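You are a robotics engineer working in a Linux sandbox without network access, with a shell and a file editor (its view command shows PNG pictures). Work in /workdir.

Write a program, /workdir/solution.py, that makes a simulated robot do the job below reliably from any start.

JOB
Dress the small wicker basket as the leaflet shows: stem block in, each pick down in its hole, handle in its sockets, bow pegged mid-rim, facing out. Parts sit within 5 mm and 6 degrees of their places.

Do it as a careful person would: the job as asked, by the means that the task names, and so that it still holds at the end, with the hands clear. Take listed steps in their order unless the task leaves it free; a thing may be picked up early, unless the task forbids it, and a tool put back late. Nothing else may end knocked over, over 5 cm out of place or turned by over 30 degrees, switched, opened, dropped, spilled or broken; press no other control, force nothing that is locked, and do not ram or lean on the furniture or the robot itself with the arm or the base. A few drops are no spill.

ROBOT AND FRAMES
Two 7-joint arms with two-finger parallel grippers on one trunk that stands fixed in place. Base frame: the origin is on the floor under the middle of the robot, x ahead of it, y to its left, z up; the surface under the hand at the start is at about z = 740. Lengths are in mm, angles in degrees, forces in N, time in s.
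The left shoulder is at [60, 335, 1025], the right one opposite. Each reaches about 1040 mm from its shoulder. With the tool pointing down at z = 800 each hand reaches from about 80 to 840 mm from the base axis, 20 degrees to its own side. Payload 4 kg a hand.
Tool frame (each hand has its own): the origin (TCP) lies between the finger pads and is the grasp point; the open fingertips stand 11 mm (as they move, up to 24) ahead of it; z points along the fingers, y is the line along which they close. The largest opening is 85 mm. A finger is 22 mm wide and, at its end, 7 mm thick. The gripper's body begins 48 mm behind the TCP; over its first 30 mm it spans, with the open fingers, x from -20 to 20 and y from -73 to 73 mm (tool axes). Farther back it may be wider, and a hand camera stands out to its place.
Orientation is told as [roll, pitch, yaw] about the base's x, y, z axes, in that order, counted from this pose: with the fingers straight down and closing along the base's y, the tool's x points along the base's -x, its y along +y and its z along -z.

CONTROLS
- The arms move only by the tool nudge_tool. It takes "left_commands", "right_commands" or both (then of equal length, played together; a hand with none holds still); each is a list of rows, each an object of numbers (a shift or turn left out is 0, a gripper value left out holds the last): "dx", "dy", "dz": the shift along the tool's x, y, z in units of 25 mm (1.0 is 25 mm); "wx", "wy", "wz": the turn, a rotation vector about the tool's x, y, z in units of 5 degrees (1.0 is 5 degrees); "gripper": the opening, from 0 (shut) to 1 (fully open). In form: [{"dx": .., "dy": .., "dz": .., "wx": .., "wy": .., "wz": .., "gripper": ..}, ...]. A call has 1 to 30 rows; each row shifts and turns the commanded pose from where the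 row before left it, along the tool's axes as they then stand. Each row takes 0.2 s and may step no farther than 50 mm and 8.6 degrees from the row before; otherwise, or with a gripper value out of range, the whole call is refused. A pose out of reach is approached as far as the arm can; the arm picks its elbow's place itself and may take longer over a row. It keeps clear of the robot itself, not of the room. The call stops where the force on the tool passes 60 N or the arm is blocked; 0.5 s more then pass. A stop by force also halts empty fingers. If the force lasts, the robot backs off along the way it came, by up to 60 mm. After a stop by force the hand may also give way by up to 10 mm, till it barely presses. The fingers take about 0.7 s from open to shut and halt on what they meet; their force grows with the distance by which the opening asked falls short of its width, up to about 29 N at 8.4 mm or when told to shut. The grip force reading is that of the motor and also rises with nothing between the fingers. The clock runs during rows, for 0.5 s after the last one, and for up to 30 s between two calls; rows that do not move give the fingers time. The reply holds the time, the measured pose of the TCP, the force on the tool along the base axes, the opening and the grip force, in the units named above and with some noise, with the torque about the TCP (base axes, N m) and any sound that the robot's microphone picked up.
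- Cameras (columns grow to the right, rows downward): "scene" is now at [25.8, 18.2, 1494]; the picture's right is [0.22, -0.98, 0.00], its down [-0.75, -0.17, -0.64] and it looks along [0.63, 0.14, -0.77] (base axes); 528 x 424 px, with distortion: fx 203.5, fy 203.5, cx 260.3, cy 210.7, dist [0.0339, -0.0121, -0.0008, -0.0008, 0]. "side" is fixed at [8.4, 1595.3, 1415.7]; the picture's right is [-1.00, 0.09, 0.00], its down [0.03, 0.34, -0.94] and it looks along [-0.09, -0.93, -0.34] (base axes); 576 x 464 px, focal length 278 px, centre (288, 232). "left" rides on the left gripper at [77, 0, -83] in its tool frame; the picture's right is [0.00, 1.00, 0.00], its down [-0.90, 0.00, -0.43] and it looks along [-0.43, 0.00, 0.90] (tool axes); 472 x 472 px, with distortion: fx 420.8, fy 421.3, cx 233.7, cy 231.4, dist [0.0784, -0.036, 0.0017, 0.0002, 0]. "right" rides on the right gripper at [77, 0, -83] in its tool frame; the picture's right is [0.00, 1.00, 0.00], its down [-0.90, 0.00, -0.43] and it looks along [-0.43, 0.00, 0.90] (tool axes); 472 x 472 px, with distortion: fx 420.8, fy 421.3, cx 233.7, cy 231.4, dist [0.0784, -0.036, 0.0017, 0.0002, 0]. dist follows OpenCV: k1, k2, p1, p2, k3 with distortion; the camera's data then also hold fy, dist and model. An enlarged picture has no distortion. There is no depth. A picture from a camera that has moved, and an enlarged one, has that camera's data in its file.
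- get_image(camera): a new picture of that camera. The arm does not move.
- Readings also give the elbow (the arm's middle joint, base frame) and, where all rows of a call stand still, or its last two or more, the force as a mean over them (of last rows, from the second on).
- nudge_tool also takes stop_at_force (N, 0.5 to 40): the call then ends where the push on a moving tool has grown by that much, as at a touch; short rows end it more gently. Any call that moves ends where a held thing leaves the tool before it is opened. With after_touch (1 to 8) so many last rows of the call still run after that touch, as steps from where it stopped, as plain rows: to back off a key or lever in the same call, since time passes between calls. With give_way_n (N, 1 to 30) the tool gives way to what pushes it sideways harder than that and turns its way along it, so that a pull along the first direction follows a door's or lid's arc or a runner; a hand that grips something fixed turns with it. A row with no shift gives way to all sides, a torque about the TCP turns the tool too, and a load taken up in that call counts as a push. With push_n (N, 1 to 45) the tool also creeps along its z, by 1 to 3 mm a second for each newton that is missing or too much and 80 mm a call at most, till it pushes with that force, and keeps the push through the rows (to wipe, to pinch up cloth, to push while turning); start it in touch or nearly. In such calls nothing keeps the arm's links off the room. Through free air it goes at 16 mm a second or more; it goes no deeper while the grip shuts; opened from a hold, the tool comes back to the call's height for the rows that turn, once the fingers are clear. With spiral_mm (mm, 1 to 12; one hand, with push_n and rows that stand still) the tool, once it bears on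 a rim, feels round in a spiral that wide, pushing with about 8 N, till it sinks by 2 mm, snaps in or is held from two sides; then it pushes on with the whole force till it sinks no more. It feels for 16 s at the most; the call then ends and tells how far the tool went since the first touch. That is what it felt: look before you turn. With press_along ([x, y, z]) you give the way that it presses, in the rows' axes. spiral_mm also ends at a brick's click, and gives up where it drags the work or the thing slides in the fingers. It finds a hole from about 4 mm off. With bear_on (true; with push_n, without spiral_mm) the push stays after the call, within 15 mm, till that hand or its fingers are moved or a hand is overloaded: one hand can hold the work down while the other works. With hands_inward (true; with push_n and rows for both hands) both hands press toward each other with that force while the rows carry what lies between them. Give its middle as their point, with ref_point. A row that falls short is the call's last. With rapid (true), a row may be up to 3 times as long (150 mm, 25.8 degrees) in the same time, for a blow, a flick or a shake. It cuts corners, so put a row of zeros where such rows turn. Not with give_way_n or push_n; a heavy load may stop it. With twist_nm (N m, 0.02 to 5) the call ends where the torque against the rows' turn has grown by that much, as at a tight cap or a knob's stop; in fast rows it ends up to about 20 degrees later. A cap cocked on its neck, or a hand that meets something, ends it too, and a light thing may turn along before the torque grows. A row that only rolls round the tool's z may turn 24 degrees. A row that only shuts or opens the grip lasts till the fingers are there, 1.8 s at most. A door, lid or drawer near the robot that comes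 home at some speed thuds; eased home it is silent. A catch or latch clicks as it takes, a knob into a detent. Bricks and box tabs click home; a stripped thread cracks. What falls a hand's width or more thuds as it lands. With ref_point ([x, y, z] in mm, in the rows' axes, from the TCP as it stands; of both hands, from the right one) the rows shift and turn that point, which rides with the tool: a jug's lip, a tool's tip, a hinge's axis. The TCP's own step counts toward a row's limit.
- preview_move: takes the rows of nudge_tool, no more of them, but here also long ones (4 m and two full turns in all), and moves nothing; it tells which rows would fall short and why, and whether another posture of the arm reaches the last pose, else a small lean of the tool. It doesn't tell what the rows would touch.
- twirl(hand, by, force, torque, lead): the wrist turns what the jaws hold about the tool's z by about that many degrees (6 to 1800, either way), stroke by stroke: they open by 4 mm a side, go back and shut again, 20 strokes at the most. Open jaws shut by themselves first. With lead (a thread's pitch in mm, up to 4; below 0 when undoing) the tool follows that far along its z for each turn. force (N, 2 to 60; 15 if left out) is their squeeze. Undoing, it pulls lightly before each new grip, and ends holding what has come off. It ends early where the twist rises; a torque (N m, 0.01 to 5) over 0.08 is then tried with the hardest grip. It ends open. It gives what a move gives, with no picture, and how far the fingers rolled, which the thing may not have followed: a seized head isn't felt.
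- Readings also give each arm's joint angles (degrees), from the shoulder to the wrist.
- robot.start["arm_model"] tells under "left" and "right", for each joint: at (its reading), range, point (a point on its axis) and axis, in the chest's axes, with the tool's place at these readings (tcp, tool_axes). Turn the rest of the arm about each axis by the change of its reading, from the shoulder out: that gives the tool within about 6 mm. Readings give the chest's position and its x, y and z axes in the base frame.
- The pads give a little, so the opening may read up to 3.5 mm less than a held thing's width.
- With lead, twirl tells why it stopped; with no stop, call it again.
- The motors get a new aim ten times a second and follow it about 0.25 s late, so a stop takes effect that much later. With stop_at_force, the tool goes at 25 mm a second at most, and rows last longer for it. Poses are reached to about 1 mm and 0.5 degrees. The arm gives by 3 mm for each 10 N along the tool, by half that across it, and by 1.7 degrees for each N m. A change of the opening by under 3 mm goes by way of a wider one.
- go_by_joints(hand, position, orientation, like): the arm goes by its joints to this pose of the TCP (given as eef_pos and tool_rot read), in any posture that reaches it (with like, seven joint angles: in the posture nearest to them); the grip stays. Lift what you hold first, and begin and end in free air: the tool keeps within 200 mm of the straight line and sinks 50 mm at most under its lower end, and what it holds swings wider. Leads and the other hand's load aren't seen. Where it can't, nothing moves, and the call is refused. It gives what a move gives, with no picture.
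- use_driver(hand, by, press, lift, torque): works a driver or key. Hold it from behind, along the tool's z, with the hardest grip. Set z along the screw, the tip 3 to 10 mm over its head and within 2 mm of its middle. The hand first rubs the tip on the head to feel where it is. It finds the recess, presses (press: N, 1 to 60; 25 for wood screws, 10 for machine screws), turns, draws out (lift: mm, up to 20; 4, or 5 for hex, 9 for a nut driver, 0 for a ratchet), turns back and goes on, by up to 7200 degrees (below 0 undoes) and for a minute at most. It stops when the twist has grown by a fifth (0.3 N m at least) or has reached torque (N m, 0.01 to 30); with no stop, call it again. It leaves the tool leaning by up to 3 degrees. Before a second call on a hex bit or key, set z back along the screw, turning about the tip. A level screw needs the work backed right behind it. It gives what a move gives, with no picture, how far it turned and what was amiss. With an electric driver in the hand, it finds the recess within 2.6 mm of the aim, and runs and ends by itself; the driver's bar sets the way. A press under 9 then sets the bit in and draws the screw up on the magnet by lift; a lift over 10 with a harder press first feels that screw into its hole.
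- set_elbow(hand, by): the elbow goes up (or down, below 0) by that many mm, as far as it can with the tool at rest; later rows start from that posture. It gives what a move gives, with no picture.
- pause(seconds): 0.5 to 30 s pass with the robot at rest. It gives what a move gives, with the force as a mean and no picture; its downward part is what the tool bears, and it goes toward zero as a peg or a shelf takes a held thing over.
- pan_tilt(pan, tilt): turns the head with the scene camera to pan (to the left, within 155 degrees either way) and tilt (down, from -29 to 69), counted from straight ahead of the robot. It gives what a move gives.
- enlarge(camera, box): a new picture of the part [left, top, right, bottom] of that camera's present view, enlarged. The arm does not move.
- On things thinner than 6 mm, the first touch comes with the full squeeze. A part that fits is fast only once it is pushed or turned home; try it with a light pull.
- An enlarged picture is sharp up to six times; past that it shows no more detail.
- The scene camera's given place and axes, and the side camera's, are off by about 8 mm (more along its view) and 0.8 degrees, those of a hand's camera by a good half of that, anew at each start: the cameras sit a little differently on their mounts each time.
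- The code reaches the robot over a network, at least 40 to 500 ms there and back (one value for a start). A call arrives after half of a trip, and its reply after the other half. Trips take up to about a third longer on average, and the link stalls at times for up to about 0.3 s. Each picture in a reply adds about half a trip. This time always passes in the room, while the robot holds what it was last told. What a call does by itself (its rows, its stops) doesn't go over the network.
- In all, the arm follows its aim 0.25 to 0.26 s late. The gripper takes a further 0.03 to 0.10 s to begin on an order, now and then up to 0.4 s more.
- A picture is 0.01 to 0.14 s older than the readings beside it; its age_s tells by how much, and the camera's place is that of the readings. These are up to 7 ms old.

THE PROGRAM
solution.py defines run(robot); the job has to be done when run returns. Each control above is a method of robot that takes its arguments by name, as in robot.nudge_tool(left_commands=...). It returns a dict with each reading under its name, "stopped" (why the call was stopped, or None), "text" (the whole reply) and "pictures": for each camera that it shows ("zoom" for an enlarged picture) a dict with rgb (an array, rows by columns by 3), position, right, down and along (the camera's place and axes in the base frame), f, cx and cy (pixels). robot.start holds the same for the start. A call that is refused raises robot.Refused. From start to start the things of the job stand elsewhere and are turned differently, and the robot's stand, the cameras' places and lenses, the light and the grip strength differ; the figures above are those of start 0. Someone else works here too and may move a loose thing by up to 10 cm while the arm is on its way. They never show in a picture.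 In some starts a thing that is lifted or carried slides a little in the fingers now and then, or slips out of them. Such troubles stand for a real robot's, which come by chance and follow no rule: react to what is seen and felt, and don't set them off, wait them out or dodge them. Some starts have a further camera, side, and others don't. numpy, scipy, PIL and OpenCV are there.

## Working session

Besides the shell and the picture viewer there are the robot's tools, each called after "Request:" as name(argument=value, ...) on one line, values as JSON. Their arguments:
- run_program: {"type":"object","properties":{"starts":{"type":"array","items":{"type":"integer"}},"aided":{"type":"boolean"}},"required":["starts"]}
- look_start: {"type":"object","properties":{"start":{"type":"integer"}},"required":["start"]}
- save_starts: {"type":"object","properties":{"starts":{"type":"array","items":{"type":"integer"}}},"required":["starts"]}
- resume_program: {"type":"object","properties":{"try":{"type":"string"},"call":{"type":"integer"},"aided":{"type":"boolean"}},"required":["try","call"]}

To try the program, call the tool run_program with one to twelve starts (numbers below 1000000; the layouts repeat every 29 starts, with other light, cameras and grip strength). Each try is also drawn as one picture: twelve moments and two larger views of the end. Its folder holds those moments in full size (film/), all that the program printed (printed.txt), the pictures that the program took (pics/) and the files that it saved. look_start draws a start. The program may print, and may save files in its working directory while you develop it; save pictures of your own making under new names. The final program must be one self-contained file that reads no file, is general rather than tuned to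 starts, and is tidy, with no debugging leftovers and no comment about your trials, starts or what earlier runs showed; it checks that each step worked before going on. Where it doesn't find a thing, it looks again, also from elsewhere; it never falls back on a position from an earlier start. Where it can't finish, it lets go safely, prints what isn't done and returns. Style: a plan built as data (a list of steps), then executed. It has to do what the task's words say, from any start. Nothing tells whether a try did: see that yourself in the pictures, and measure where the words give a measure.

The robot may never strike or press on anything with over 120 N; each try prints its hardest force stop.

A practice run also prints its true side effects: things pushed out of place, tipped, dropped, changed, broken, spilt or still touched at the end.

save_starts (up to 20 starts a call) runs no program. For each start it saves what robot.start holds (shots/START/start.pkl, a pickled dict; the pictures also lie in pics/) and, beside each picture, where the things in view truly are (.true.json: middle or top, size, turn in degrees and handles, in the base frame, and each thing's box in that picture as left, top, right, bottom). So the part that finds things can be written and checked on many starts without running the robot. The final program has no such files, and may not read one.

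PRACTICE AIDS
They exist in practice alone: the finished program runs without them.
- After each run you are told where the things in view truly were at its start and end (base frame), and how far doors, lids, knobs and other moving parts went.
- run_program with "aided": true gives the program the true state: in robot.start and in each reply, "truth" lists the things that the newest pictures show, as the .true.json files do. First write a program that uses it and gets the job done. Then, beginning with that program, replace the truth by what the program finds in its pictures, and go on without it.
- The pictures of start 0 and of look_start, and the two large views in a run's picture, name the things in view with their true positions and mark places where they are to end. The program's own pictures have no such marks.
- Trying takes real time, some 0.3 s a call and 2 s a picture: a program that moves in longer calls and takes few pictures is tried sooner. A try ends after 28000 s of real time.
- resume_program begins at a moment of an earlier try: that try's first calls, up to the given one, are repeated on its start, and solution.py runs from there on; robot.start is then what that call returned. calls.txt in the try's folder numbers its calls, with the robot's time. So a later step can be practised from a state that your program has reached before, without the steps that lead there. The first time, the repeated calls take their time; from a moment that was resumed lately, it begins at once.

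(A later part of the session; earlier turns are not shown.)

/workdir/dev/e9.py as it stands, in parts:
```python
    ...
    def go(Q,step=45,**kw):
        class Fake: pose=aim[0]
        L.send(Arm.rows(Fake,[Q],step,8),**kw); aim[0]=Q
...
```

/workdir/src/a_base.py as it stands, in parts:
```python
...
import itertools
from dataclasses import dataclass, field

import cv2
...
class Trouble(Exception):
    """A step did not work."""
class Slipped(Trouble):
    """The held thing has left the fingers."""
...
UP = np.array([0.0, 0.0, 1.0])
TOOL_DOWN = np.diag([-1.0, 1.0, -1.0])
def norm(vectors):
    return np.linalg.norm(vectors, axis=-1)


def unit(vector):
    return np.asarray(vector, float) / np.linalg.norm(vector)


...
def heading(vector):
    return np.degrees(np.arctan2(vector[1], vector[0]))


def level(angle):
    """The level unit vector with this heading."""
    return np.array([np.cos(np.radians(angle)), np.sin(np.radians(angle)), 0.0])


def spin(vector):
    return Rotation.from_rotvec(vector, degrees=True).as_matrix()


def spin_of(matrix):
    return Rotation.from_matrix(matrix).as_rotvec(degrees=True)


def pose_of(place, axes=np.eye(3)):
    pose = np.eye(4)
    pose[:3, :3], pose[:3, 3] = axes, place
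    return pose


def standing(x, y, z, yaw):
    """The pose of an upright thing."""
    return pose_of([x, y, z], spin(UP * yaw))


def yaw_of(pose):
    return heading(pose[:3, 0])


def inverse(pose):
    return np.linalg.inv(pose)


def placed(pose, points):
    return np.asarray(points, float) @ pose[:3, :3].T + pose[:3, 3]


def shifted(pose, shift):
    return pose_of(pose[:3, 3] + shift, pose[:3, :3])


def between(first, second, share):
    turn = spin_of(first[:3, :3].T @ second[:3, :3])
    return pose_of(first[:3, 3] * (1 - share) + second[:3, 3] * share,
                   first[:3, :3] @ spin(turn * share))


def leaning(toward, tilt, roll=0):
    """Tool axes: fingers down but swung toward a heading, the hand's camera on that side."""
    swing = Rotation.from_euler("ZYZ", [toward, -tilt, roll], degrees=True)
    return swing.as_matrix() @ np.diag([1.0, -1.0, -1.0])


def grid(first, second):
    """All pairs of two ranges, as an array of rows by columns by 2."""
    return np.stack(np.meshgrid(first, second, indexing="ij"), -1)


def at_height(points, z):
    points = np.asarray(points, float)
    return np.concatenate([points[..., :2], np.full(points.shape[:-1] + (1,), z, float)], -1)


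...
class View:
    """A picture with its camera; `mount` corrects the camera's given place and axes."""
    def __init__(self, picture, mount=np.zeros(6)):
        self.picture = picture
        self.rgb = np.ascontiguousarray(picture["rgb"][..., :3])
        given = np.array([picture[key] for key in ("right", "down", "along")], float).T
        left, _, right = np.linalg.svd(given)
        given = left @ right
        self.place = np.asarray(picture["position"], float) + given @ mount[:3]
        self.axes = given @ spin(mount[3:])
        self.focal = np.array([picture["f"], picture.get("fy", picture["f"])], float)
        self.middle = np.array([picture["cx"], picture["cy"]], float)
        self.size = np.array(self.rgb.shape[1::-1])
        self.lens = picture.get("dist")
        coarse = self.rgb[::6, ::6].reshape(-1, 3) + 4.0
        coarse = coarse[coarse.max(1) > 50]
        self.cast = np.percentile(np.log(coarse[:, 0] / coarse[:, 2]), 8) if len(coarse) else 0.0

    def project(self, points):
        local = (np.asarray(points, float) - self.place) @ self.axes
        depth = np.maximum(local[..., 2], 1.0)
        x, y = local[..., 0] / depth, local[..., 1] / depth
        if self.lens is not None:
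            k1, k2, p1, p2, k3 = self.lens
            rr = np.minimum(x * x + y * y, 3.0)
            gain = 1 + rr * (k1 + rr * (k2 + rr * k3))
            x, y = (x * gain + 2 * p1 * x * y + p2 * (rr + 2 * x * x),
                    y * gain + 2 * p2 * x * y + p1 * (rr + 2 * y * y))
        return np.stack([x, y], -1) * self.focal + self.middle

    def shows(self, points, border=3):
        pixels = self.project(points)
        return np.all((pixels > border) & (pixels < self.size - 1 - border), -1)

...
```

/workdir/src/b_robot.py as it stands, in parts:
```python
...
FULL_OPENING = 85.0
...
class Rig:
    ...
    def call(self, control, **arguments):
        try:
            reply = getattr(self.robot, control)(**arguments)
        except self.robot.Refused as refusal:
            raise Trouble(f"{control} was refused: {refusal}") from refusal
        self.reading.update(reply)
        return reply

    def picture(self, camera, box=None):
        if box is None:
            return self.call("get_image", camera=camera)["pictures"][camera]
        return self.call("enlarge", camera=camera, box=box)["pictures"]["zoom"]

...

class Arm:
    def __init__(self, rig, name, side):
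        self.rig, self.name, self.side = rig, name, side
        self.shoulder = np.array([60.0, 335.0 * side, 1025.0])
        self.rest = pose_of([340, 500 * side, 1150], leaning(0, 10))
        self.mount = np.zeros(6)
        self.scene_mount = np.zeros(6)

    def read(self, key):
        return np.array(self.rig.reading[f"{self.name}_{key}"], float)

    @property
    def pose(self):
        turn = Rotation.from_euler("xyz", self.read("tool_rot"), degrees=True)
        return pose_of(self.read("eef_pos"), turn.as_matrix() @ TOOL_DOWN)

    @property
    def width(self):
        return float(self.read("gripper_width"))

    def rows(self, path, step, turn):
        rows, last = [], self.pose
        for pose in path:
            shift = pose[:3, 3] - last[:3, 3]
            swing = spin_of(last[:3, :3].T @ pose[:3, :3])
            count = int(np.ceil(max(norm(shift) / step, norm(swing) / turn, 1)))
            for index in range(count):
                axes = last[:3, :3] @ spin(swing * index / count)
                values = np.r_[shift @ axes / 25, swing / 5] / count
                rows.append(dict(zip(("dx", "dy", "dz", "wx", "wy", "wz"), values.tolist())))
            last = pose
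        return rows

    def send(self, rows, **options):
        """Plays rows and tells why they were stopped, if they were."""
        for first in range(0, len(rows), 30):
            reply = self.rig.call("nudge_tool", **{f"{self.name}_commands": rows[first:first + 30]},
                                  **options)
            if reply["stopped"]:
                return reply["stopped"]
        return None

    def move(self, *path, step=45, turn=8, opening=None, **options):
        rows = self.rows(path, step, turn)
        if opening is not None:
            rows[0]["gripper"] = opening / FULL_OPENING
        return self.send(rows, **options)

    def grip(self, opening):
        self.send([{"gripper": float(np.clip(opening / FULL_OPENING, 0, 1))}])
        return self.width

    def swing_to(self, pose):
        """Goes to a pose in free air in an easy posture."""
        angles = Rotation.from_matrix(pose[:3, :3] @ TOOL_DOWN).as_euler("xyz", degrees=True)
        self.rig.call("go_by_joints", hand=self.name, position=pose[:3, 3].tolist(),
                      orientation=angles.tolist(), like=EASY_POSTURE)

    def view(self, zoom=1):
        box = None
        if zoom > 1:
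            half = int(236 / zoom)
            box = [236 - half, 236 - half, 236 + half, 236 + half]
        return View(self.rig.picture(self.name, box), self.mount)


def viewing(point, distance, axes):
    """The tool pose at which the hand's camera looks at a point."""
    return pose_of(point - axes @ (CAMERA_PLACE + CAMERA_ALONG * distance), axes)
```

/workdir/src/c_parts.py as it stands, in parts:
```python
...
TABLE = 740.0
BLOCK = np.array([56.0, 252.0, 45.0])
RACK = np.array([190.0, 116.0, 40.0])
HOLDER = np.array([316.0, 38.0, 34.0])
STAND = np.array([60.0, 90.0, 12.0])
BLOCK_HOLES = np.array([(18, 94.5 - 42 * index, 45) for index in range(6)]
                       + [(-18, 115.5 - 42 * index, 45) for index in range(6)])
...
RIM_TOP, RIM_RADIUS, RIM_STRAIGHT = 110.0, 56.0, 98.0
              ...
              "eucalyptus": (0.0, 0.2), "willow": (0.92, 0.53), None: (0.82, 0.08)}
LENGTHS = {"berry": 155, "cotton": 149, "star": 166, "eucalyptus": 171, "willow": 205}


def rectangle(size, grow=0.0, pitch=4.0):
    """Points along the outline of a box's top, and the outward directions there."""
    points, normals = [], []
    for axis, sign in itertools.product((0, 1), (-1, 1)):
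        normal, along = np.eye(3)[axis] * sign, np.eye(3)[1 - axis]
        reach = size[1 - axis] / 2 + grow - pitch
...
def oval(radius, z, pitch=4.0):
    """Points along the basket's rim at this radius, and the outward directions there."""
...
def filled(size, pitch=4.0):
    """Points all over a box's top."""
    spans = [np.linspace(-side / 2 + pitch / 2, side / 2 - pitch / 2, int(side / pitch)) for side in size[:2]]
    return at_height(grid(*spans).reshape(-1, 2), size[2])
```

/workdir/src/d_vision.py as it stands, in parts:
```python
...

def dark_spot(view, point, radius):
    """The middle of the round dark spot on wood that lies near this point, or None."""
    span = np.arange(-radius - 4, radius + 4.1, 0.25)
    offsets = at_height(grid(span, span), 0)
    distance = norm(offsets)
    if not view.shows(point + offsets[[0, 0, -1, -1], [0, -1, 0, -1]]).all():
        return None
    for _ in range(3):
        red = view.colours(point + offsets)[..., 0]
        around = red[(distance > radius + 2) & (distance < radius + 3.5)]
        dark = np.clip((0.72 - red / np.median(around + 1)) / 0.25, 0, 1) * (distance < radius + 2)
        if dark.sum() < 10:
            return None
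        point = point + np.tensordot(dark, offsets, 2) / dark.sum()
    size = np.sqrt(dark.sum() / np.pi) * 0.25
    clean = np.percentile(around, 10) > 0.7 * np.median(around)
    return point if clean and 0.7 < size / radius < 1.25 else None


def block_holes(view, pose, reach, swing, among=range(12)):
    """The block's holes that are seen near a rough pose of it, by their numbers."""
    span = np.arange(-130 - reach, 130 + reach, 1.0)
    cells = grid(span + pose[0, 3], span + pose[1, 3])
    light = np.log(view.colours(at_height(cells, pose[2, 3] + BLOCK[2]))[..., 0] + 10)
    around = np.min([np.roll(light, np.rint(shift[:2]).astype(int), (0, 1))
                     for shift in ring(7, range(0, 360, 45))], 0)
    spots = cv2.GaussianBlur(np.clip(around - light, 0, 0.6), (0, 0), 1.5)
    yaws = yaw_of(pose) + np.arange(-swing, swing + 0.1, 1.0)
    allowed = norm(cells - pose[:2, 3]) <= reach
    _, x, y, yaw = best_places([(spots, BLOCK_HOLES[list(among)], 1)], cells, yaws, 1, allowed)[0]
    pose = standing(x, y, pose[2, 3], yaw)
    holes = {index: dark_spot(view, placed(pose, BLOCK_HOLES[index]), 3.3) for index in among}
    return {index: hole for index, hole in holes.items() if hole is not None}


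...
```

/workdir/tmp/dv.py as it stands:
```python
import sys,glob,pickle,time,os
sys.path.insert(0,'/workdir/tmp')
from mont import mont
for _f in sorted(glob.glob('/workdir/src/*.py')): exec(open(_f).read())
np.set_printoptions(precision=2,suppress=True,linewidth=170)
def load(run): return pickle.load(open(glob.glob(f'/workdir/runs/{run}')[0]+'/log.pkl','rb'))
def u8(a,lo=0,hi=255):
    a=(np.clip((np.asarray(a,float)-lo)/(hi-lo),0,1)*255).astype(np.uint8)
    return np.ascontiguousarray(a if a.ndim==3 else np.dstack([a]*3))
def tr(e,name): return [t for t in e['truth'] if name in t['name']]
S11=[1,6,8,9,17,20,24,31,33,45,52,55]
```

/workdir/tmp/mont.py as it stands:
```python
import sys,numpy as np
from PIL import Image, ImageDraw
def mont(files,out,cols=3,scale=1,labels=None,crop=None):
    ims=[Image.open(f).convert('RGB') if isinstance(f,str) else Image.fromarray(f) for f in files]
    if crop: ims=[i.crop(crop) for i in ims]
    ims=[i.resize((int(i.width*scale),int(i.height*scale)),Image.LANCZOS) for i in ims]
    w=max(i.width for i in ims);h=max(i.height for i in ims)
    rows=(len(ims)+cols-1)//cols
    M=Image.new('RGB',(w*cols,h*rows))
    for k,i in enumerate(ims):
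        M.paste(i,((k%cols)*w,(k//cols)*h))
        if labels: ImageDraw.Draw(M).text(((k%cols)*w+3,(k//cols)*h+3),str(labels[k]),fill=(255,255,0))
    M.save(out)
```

View /workdir/tmp/a.png

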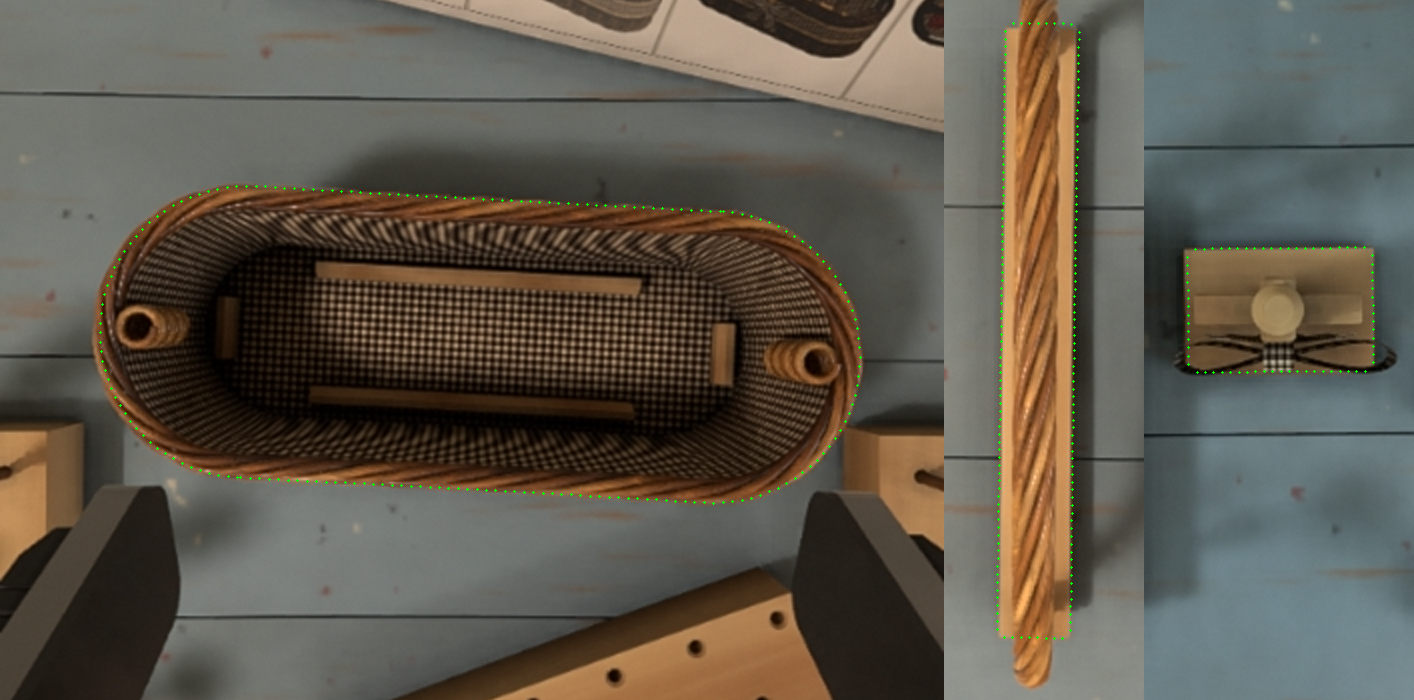

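```bash
cd /workdir && python - <<'E'
s=open('src/c_parts.py').read()
s=s.replace('HOLDER = np.array([316.0, 38.0, 34.0])','HOLDER = np.array([312.0, 36.0, 34.0])')
s=s.replace('''LENGTHS = {"berry": 155, "cotton": 149, "star": 166, "eucalyptus": 171, "willow": 205}
''','''LENGTHS = {"berry": 155, "cotton": 149, "star": 166, "eucalyptus": 171, "willow": 205}
HOLE_DEPTH = 35.0
LEAFLET = (["eucalyptus"] + ["willow"] * 4 + ["eucalyptus"]
           + ["berry", "cotton", "star", "star", "cotton", "berry"])
HANDLE_TOP, HANDLE_SPAN, HANDLE_IN_HOLDER, SOCKET_DEPTH = 195.0, 141.0, 8.0, 30.0
KNOB = 24.0
BOW_ON_STAND = 111.0
''')
s+='''

def balls(points, radius):
    points = np.reshape(points, (-1, 3))
    return np.c_[points, np.full(len(points), radius, float)]


def box_balls(size, radius=10):
    return balls(filled(size, 1.6 * radius) - UP * radius, radius)


def pick_balls(kind, head):
    stem = balls([UP * z for z in range(4, LENGTHS[kind] - 25, 10)], 4)
    return np.vstack([stem, [(0, y, LENGTHS[kind] - depth, radius) for y, depth, radius in head]])


def handle_balls():
    arch = [(HANDLE_SPAN * np.cos(angle), 0, 50 + (HANDLE_TOP - 50) * np.sin(angle) ** 0.8)
            for angle in np.linspace(0, np.pi, 46)[1:-1]]
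    legs = [(x, 0, z) for x in (-HANDLE_SPAN, HANDLE_SPAN) for z in range(6, 62, 9)]
    return balls(arch + legs, 7)


# Each thing as a heap of balls (x, y, z, radius). The bow's origin is the top of its peg's slot.
SHAPES = {
    "block": box_balls(BLOCK), "rack": box_balls(RACK), "holder": box_balls(HOLDER),
    "stand": np.vstack([box_balls(STAND, 8),
                        balls([(0, y, z) for y in range(-24, 25, 12) for z in range(21, 106, 12)], 7)]),
    "basket": np.vstack([balls(oval(RIM_RADIUS, RIM_TOP - 6, 6)[0], 6)]
                        + [balls(oval(RIM_RADIUS - 2, z, 14)[0], 7) for z in (85, 60, 35, 12)]),
    "handle": handle_balls(),
    "bow": np.vstack([balls([UP * KNOB], 9), balls([(x, 0, z) for x in (-8, 8) for z in range(-45, 10, 9)], 6),
                      balls([(-16, y, z) for y in range(-32, 33, 16) for z in (-20, -38, -56, -74)], 9)]),
    "willow": pick_balls("willow", [(0, 12, 9), (0, 28, 19), (0, 44, 20), (0, 60, 20), (0, 78, 16)]),
    "eucalyptus": pick_balls("eucalyptus", [(0, 16, 16), (0, 33, 18.5), (0, 52, 18)]),
    "berry": pick_balls("berry", [(0, 17, 16.5), (0, 25, 15)]),
    "cotton": pick_balls("cotton", [(0, 16.5, 16.5)]),
    "star": pick_balls("star", [(0, 4, 4), (0, 11, 6), (0, 20, 7), (-8, 17, 6), (8, 17, 6),
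                                (-15, 15, 4), (15, 15, 4), (-9, 31, 5), (9, 31, 5)]),
}


@dataclass
class Grasp:
    """Where a thing is pinched, in its own frame, and how."""
    point: tuple
    width: float
    ahead: float
    headings: tuple
    squeeze: float = FULL_OPENING


ALL_ROUND = tuple(range(-100, 101, 10))
GRASPS = {
    "block": Grasp((0, 0, 42), 56, 14, (-90, 90)),
    "willow": Grasp((0, 0, 180), 40, 12, ALL_ROUND),
    "eucalyptus": Grasp((0, 0, 149), 36, 14, ALL_ROUND),
    "berry": Grasp((0, 0, 138), 33, 15, ALL_ROUND),
    "cotton": Grasp((0, 0, 132), 33, 15, ALL_ROUND, 8),
    "star": Grasp((0, 0, 151), 38, 15, (0,)),
    "handle": Grasp((0, 0, HANDLE_TOP), 14, 10, (0, 180)),
    "bow": Grasp((0, 0, KNOB), 17, 14, ALL_ROUND),
}


@dataclass(eq=False)
class Thing:
    kind: str
    pose: np.ndarray
    done: bool = False

    def balls(self, pose=None):
        shape = SHAPES[self.kind]
        return np.c_[placed(self.pose if pose is None else pose, shape[:, :3]), shape[:, 3]]
'''
open('src/c_parts.py','w').write(s)

s=open('src/d_vision.py').read()
a=s.index('def dark_spot'); b=s.index('def block_holes')
s=s[:a]+'''def dark_spot(view, point, radius):
    """The middle of the round dark spot on wood that lies near this point, or None."""
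    span = np.arange(-radius - 4, radius + 4.1, 0.25)
    offsets = at_height(grid(span, span), 0)
    distance = norm(offsets)
    if not view.shows(point + offsets[[0, 0, -1, -1], [0, -1, 0, -1]]).all():
        return None
    for _ in range(4):
        red = view.colours(point + offsets)[..., 0] + 1
        around = red[(distance > radius + 2) & (distance < radius + 3.2)]
        light, floor = np.median(around), np.percentile(red[distance < radius + 1], 8)
        dark = np.clip(((light - red) / max(light - floor, 1) - 0.35) / 0.3, 0, 1) * (distance < radius + 2)
        if floor > 0.7 * light or dark.sum() < 10:
            return None
        point = point + np.tensordot(dark, offsets, 2) / dark.sum()
    size = np.sqrt(dark.sum() / np.pi) * 0.25
    clean = np.percentile(around, 8) > (light + floor) / 2
    return point if clean and 0.7 < size / radius < 1.35 else None


'''+s[b:]
s+='''

def find_rod(view, tip, axis, radius, length, reach):
    """A brown rod before the table, near its expected tip and axis: two points of it, or None."""
    sight = unit(view.place - tip)
    side = unit(np.cross(axis, sight))
    ups, across = np.arange(-reach - 10, length, 0.5), np.arange(-reach - 14, reach + 14, 0.25)
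    colours = view.colours(tip + ups[:, None, None] * axis + across[:, None] * side)
    warmth = (colours[..., 0] - colours[..., 2] * np.exp(view.cast + 0.1)) / np.median(colours[..., 2])
    brown = np.clip(warmth / 0.25, 0, 1)
    core = ndimage.uniform_filter1d(brown, int(6 * radius) | 1, axis=1)
    flank = int(4 * (2 * radius + 3))
    ridge = core - np.maximum(np.roll(core, flank, 1), np.roll(core, -flank, 1))

    def along_line(image, offsets):
        columns = np.rint((offsets - across[0]) * 4).astype(int).clip(0, len(across) - 1)
        return image[np.arange(len(ups)), columns]

    ends = grid(np.arange(-reach, reach + 0.1), np.arange(-reach, reach + 0.1)).reshape(-1, 2)
    ends = ends[np.abs(ends[:, 0] - ends[:, 1]) <= 0.3 * length]
    lines = ends[:, :1] + (ends[:, 1:] - ends[:, :1]) * ups / length
    line = lines[along_line(ridge, lines)[:, ups > 0].mean(1).argmax()]
    evidence = np.cumsum((along_line(ridge, line) - 0.3)[::-1])[::-1]
    if evidence.max() < 0.25 * length:
        return None
    rows = (along_line(ridge, line) > 0.4) & (ups > ups[evidence.argmax()] + 4)
    if rows.sum() < 16:
        return None
    for _ in range(2):
        weights = brown[rows] * (np.abs(across - line[rows, None]) < radius + 3.5) + 1e-9
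        middles = weights @ across / weights.sum(1)
        good = np.abs(middles - line[rows]) <= max(0.4, np.percentile(np.abs(middles - line[rows]), 80))
        slope, offset = np.polyfit(ups[rows][good], middles[good], 1)
        line = offset + slope * ups
    strength = along_line(ndimage.uniform_filter1d(warmth, int(4 * radius) | 1, axis=1), line)
    first = np.flatnonzero(rows)[:16]
    evidence = np.cumsum((strength - 0.4 * np.median(strength[first]))[::-1])[::-1]
    end = ups[np.where(np.abs(ups - ups[first[0]] + 4) < 8, evidence, -np.inf).argmax()]
    end += 0.5 * radius * abs(sight @ axis) / np.sqrt(1 - (sight @ axis) ** 2)
    return [tip + axis * up + side * (offset + slope * up) for up in (end, length)]


def fit_hold(hold, pinch, sightings):
    """Refits a held thing's pose in the hand to sightings of its rods.

    A sighting is (tool pose, camera place, the rod's tip in the thing's frame, the two points seen).
    Gives the pose and the worst misfit.
    """
    def posed(values):
        turn = spin(values[3:6])
        return hold @ pose_of(pinch + values[:3] - turn @ pinch, turn)

    def misfits(values):
        errors = []
        for tool, camera, tip, (low, high) in sightings:
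            side = unit(np.cross(high - low, camera - low))
            up = unit(np.cross(camera - low, side))
            foot, top = placed(tool @ posed(values), [tip, tip + UP * norm(high - low)])
            errors += [(foot - low) @ side - values[6], ((foot - low) @ up - values[7]) / 2,
                       ((top - high) @ side - values[6]) * min(1, norm(high - low) / 80)]
        return np.array(errors)

    leeway = np.array([4, 4, 4, 8, 8, 8, 0.8, 1.5])
    fit = least_squares(lambda values: np.r_[misfits(values) / 0.3, values / leeway], np.zeros(8))
    return posed(fit.x), float(np.abs(misfits(fit.x)).max())


def fit_mount(block, sightings, leeway):
    """Fits a camera's mount and the block's pose to sightings (picture, holes' numbers, pixels)."""
    def posed(values):
        return standing(*(block[:3, 3] + values[6:9]), yaw_of(block) + values[9])

    def misfits(values):
        return np.concatenate([View(picture, values[:6]).project(placed(posed(values), BLOCK_HOLES[numbers]))
                               - pixels for picture, numbers, pixels in sightings]).ravel()

    fit = least_squares(lambda values: np.r_[misfits(values), 0.3 * values / leeway], np.zeros(10),
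                        x_scale=leeway, loss="soft_l1", f_scale=0.7)
    return fit.x[:6], posed(fit.x), float(np.std(misfits(fit.x)))
'''
open('src/d_vision.py','w').write(s)

s=open('src/a_base.py').read()
a=s.index('        coarse = self.rgb[::6'); b=s.index('    def project')
s=s[:a]+'''
    @cached_property
    def cast(self):
        """The warmth of the coolest stretch of the picture, which is the table's paint."""
        coarse = self.rgb[::6, ::6].reshape(-1, 3) + 4.0
        coarse = coarse[coarse.max(1) >= np.percentile(coarse.max(1), 30)]
        return np.percentile(np.log(coarse[:, 0] / coarse[:, 2]), 10)

'''+s[b:]
s=s.replace('from dataclasses import dataclass, field','from dataclasses import dataclass\nfrom functools import cached_property')
open('src/a_base.py','w').write(s)

s=open('src/b_robot.py').read()
a=s.index('class Arm:'); b=s.index('def viewing')
s=s[:a]+'''class Arm:
    def __init__(self, rig, name, side):
        self.rig, self.name, self.side = rig, name, side
        self.shoulder = np.array([60.0, 335.0 * side, 1025.0])
        self.rest = pose_of([340, 500 * side, 1150], leaning(0, 10))
        self.mount = np.zeros(6)
        self.scene_mount = np.zeros(6)
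        self.aim = self.pose
        self.opening = FULL_OPENING
        self.held = None
        self.hold = None

    def read(self, key):
        return np.array(self.rig.reading[f"{self.name}_{key}"], float)

    @property
    def pose(self):
        turn = Rotation.from_euler("xyz", self.read("tool_rot"), degrees=True)
        return pose_of(self.read("eef_pos"), turn.as_matrix() @ TOOL_DOWN)

    @property
    def width(self):
        return float(self.read("gripper_width"))

    def reach(self, pose):
        """How far inside the arm's easy range a pose lies, roughly in mm."""
        span = pose[:3, 3] - 310 * pose[:3, 2] - self.shoulder
        distance = norm(span)
        if not 250 < distance < 730:
            return min(720 - distance, distance - 290)
        foot = (421 ** 2 - 314 ** 2 + distance ** 2) / (2 * distance)
        elbow = span / distance * foot + unit(UP - span * span[2] / distance ** 2) * np.sqrt(421 ** 2 - foot ** 2)
        forearm = unit(span - elbow)
        bend = np.degrees(np.arccos(forearm @ pose[:3, 2]))
        roll = np.degrees(np.arccos(np.clip(unit(np.cross(pose[:3, 2], forearm)) @ pose[:3, 1], -1, 1)))
        return min(720 - distance, distance - 290, 5 * (112 - bend), 5 * (bend - 15), 3 * (160 - roll))

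    def rows(self, path, step, turn):
        rows, last = [], self.aim
        for pose in path:
            shift = pose[:3, 3] - last[:3, 3]
            swing = spin_of(last[:3, :3].T @ pose[:3, :3])
            count = int(np.ceil(max(norm(shift) / step, norm(swing[:2]) / turn, norm(swing) / 8.4, 1)))
            if norm(shift) < 0.1 and norm(swing[:2]) < 0.01:
                count = int(abs(swing[2]) / 20) + 1
            for index in range(count):
                axes = last[:3, :3] @ spin(swing * index / count)
                values = np.r_[shift @ axes / 25, swing / 5] / count
                rows.append(dict(zip(("dx", "dy", "dz", "wx", "wy", "wz"), np.round(values, 4).tolist())))
            last = pose
        return rows

    def send(self, rows, **options):
        """Plays rows and tells why they were stopped, if they were."""
        for first in range(0, len(rows), 30):
            reply = self.rig.call("nudge_tool", **{f"{self.name}_commands": rows[first:first + 30]},
                                  **options)
            if reply["stopped"]:
                self.aim = self.pose
                self.check_hold(reply["stopped"])
                return reply["stopped"]
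        return None

    def check_hold(self, stop=None):
        if self.held and ("left the" in (stop or "") or self.width < 0.4 * GRASPS[self.held.kind].width):
            raise Slipped(f"the {self.held.kind} left the fingers")

    def move(self, *path, step=45, turn=8):
        """Moves through free air."""
        stop = self.send(self.rows(path, step, turn))
        if stop or norm(self.pose[:3, 3] - path[-1][:3, 3]) > 15:
            self.aim = self.pose
            raise Trouble(f"the {self.name} hand did not arrive: {stop}")
        self.aim = path[-1]
        self.check_hold()

    def feel(self, goal, force, step=5):
        """Moves slowly toward a pose and tells whether a touch ended the move."""
        if self.send(self.rows([goal], step, 2), stop_at_force=force):
            return True
        self.aim = goal
        return False

    def joints_to(self, pose, posture):
        angles = Rotation.from_matrix(pose[:3, :3] @ TOOL_DOWN).as_euler("xyz", degrees=True)
        reply = self.rig.call("go_by_joints", hand=self.name, position=pose[:3, 3].tolist(),
                              orientation=angles.tolist(), like=list(posture))
        self.aim = self.pose if reply["stopped"] else pose
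        self.check_hold(reply["stopped"])

    def settle(self, pose, points=np.zeros(3), tolerance=0.6):
        """Takes up a near pose exactly, judged by points that ride with the tool."""
        aim = pose
        for _ in range(4):
            self.joints_to(aim, self.read("joint angles").tolist())
            errors = np.atleast_2d(placed(pose, points) - placed(self.pose, points))
            if norm(errors[:, :2]).max() < tolerance:
                return
            aim = shifted(aim, 0.6 * errors.mean(0))

    def grip(self, opening):
        self.opening = float(np.clip(opening, 0, FULL_OPENING))
        self.send([{"gripper": self.opening / FULL_OPENING}])
        return self.width

    def view(self, zoom=1):
        box = None
        if zoom > 1:
            half = int(236 / zoom)
            box = [236 - half, 236 - half, 236 + half, 236 + half]
        return View(self.rig.picture(self.name, box), self.mount)


'''+s[b:]
open('src/b_robot.py','w').write(s)
E
cat > src/e_room.py <<'E'


# ---------------------------------------------------------------- keeping clear

def fingertip(opening):
    """How far the fingertips stand ahead of the TCP."""
    return np.interp(opening, [35, 56, 70, 85], [24, 20, 16, 11])


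def hand_boxes(opening):
    """The hand as boxes in the tool frame: their middles and half sizes."""
    inner, tip = opening / 2, fingertip(opening)
    finger = [(-11, 11, inner, inner + 6.5, tip - 7, tip), (-11, 11, inner, inner + 13, tip - 39, tip - 7),
              (-20, 20, inner, inner + 32, tip - 70, tip - 41)]
    spans = finger + [(x0, x1, -y1, -y0, z0, z1) for x0, x1, y0, y1, z0, z1 in finger] + [
        (-20, 20, -68, 68, -95, -48), (-38, 38, -38, 38, -130, -95), (-55, -30, -20, 20, -125, -80),
        (35, 100, -15, 15, -118, -80), (-45, 82, -52, 52, -165, -130), (-46, 46, -46, 46, -350, -165)]
    spans = np.reshape(spans, (-1, 3, 2))
    return spans.mean(2), (spans[..., 1] - spans[..., 0]) / 2


def hand_gap(pose, opening, obstacles):
    """The least distance from the hand to some balls and to the table."""
    middles, halves = hand_boxes(opening)
    floor = (pose[2, 3] + middles @ pose[2, :3] - halves @ np.abs(pose[2, :3])).min() - TABLE
    local = (obstacles[:, :3] - pose[:3, 3]) @ pose[:3, :3]
    near = (np.abs(local[:, :2]).max(1) < 150) & (local[:, 2] < 75)
    if not near.any():
        return min(floor, 30)
    beyond = np.abs(local[near, None] - middles) - halves
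    gaps = norm(beyond.clip(0)) + beyond.max(2).clip(max=0) - obstacles[near, 3:]
    return min(floor, gaps.min(), 30)


def ball_gap(first, second):
    low, high = first[:, :3].min(0) - 60, first[:, :3].max(0) + 60
    second = second[np.all((second[:, :3] > low) & (second[:, :3] < high), 1)]
    gaps = norm(first[:, None, :3] - second[:, :3]) - first[:, 3:] - second[:, 3]
    return min(gaps.min(initial=20), (first[:, 2] - first[:, 3]).min() - TABLE)


def gap_at(arm, pose, obstacles):
    """The least distance from the hand, and what it holds, to the obstacles."""
    if arm.held is None:
        return hand_gap(pose, arm.opening, obstacles)
    return min(hand_gap(pose, arm.width, obstacles), ball_gap(arm.held.balls(pose @ arm.hold), obstacles))


def poses_along(path, pitch=12):
    for first, second in zip(path, path[1:]):
        swing = norm(spin_of(first[:3, :3].T @ second[:3, :3]))
        count = int((norm(second[:3, 3] - first[:3, 3]) + 2.5 * swing) / pitch) + 1
        for share in np.arange(1, count + 1) / count:
            yield between(first, second, share)


def route(arm, goal, obstacles):
    """Waypoints to a pose that keep the hand and its load clear and in reach."""
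    start = arm.aim
    ends = [gap_at(arm, pose, obstacles) for pose in (start, goal)]
    least_reach = min(8, arm.reach(start) - 2, arm.reach(goal) - 2)

    def passable(path):
        for pose in poses_along([start] + path):
            allowed = min(gap - 1 + 0.12 * norm(pose[:3, 3] - end[:3, 3])
                          for gap, end in zip(ends, (start, goal)))
            if arm.reach(pose) < least_reach or gap_at(arm, pose, obstacles) < min(14, allowed):
                return False
        return True

    if passable([goal]):
        return [goal]
    middle = between(start, goal, 0.5)
    facing = heading(middle[:3, 3] - arm.shoulder)
    middles = [middle] + [pose_of(middle[:3, 3], leaning(facing, tilt)) for tilt in (20, 0, 40)]
    asides = [np.zeros(3)] + [level(angle) * size for size in (60, 130) for angle in range(0, 360, 45)]
    options = []
    for rise, aside, (rank, middle) in itertools.product((0, 35, 70, 120), asides, enumerate(middles)):
        top = max(start[2, 3], goal[2, 3]) + rise
        path = [shifted(pose, UP * (top - pose[2, 3])) for pose in (start, shifted(middle, aside), goal)]
        options.append((rise + norm(aside) + 90 * min(rank, 1) + rank, path + [goal]))
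    for _, path in sorted(options, key=lambda option: option[0]):
        if min(map(arm.reach, path)) >= least_reach and passable(path):
            return path
    raise Trouble(f"no free way for the {arm.name} hand")


def plan_grasp(arms, thing, goal, lifts, drops, obstacles, later_obstacles, sideways=(0,)):
    """Chooses how to take a thing so that it can be set down at a goal pose.

    `lifts` are the heights it must rise at its start and at its goal, `drops` the heights over
    the goal at which it may be let go. Gives the arm, the thing's pose in the tool frame and the drop.
    """
    grasp, options = GRASPS[thing.kind], []
    for toward, tilt, side in itertools.product(grasp.headings, range(0, 51, 5), sideways):
        axes = spin(level(toward) * side) @ leaning(toward, tilt)
        tool = pose_of(grasp.point - axes[:, 2] * grasp.ahead, axes)
        start, end = thing.pose @ tool, goal @ tool
        poses = (start, shifted(start, UP * lifts[0]), end, shifted(end, UP * lifts[1]))
        reach, arm = max(((min(map(arm.reach, poses)), arm) for arm in arms), key=lambda pair: pair[0])
        if reach < 0:
            continue
        gap = min(hand_gap(shifted(start, UP * rise), grasp.width + 16, obstacles) for rise in (0, 15, 35))
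        if gap < 2:
            continue
        for drop in drops:
            tight = min(hand_gap(shifted(end, UP * (drop + rise)), width, later_obstacles)
                        for rise, width in ((0, grasp.width), (0, grasp.width + 6), (15, grasp.width + 6)))
            if tight > -1:
                score = (0.5 * min(gap, 10) + 1.5 * min(tight, 4) + 0.12 * min(reach, 60) - 0.3 * drop
                         - 0.05 * abs(tilt - 15) - 0.15 * abs(side))
                options.append((score, arm, inverse(tool), drop))
            if tight > 4:
                break
    if not options:
        raise Trouble(f"no way to take the {thing.kind} and set it down")
    return max(options, key=lambda option: option[0])[1:]
E
cat > tmp/t3.py <<'E'
exec(open('/workdir/tmp/dv.py').read())
import json
class FA(Arm):
    def __init__(s,name,side): s.name=name;s.shoulder=np.array([60.,335*side,1025])
arms=[FA('L',1),FA('R',-1)]
def desc(a,hold,drop,th):
    T=th.pose@inverse(hold); z=T[:3,2]
    return '%s%d/%d/%d'%(a.name,round(heading(np.cross(T[:3,1],-UP)))if 1 else 0,round(np.degrees(np.arccos(-z[2]))),drop)
for s in map(int,sys.argv[1:]):
    T=json.load(open(f'/workdir/shots/{s}/pics/000_scene.true.json'))['things']
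    g=lambda n:[t for t in T if n in t['name']]
    b=g('wicker')[0]; B=Thing('basket',standing(*b['centre'][:2],740,b['yaw']+90))
    k=g('block')[0]; K=Thing('block',standing(*k['centre'][:2],740,k['yaw']+90))
    P=[Thing(n,standing(*t['centre'][:2],750,0)) for n in LENGTHS for t in g(n)]
    w=g('bow')[0]['centre']; H=Thing('handle',standing(w[0]+16,w[1]+796,748,0)); W=Thing('bow',standing(w[0]+6,w[1]+1,851,0))
    ALL=[B,K,H,W]+P; ob=lambda *ex:np.vstack([t.balls() for t in ALL if t not in ex])
    o=[]; t0=time.time()
    def do(th,goal,lifts,drops,**kw):
        try:
            a,hold,drop=plan_grasp(arms,th,goal,lifts,drops,ob(th),ob(th),**kw); o.append(th.kind[:2]+' '+desc(a,hold,drop,th))
        except Trouble: o.append(th.kind[:2]+' FAIL')
        th.pose=goal; th.done=True
    do(K,shifted(B.pose,UP*6),(60,120),range(18,44,3))
    for i in (2,3,1,4,0,5,9,8,7,10,6,11):
        goal=K.pose@pose_of(BLOCK_HOLES[i]-UP*HOLE_DEPTH)
        th=min([p for p in P if p.kind==LEAFLET[i] and not p.done],key=lambda p:norm(p.pose[:3,3]-goal[:3,3]))
        do(th,goal,(118,112),range(0,26,3))
    do(H,B.pose@standing(0,0,75,-90),(50,100),(0,),sideways=range(-40,41,10))
    do(W,B.pose@standing(-56,0,110,0),(70,70),(0,))
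    print(s,' | '.join(o),'%.1f'%(time.time()-t0))
E
python tmp/t3.py 0 8 9 17 20 24 26
```

```text
0 bl L90/15/39 | wi L-50/15/0 | wi L-80/30/0 | wi L-80/15/0 | wi L-70/20/0 | eu L-90/15/0 | eu R70/25/0 | st L0/10/0 | st L0/5/18 | co FAIL | co FAIL | be L-60/15/0 | be L0/15/15 | ha L0/30/0 | bo R-20/40/0 9.3
8 bl L-86/20/42 | wi L-10/30/0 | wi R70/50/0 | wi L-60/45/6 | wi R70/50/0 | eu L-70/50/0 | eu R70/40/0 | st R0/45/0 | st L0/20/21 | co FAIL | co FAIL | be L-60/25/0 | be R10/25/15 | ha L0/33/0 | bo R30/30/0 7.6
9 bl L-87/0/30 | wi L-100/15/0 | wi R60/15/0 | wi L-100/15/0 | wi R60/15/0 | eu L-100/15/0 | eu R70/15/0 | st R0/10/0 | st L0/5/18 | co FAIL | co FAIL | be L-60/15/0 | be R0/10/15 | ha L0/15/0 | bo R-40/35/0 9.8
17 bl L-105/20/42 | wi L-50/30/0 | wi R60/50/6 | wi L-70/40/0 | wi L-50/30/12 | eu L-70/35/0 | eu R70/50/0 | st L0/20/0 | st L0/15/18 | co FAIL | co FAIL | be L-60/20/0 | be L0/30/18 | ha L0/32/0 | bo R40/30/0 7.0
20 bl L-92/0/30 | wi L-70/15/0 | wi L-60/15/0 | wi L-60/15/0 | wi R70/25/0 | eu L-70/15/0 | eu R70/20/0 | st L0/10/0 | st L0/5/18 | co FAIL | co FAIL | be L-60/15/0 | be L0/15/15 | ha L0/18/0 | bo L-40/30/0 10.8
24 bl L-70/0/30 | wi L-100/15/0 | wi L-70/15/0 | wi L-100/15/0 | wi R60/15/0 | eu L-100/15/0 | eu R70/15/0 | st L0/10/0 | st L0/5/18 | co FAIL | co FAIL | be L-60/0/0 | be R10/5/18 | ha L0/15/0 | bo L-10/40/0 9.3
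26 bl L-96/0/30 | wi L-10/20/0 | wi R70/50/0 | wi L-60/35/9 | wi R70/50/0 | eu L-70/45/0 | eu R80/50/0 | st L0/15/0 | st L0/15/18 | co FAIL | co FAIL | be L-60/20/0 | be L0/30/18 | ha L0/32/0 | bo R40/30/0 7.4
```

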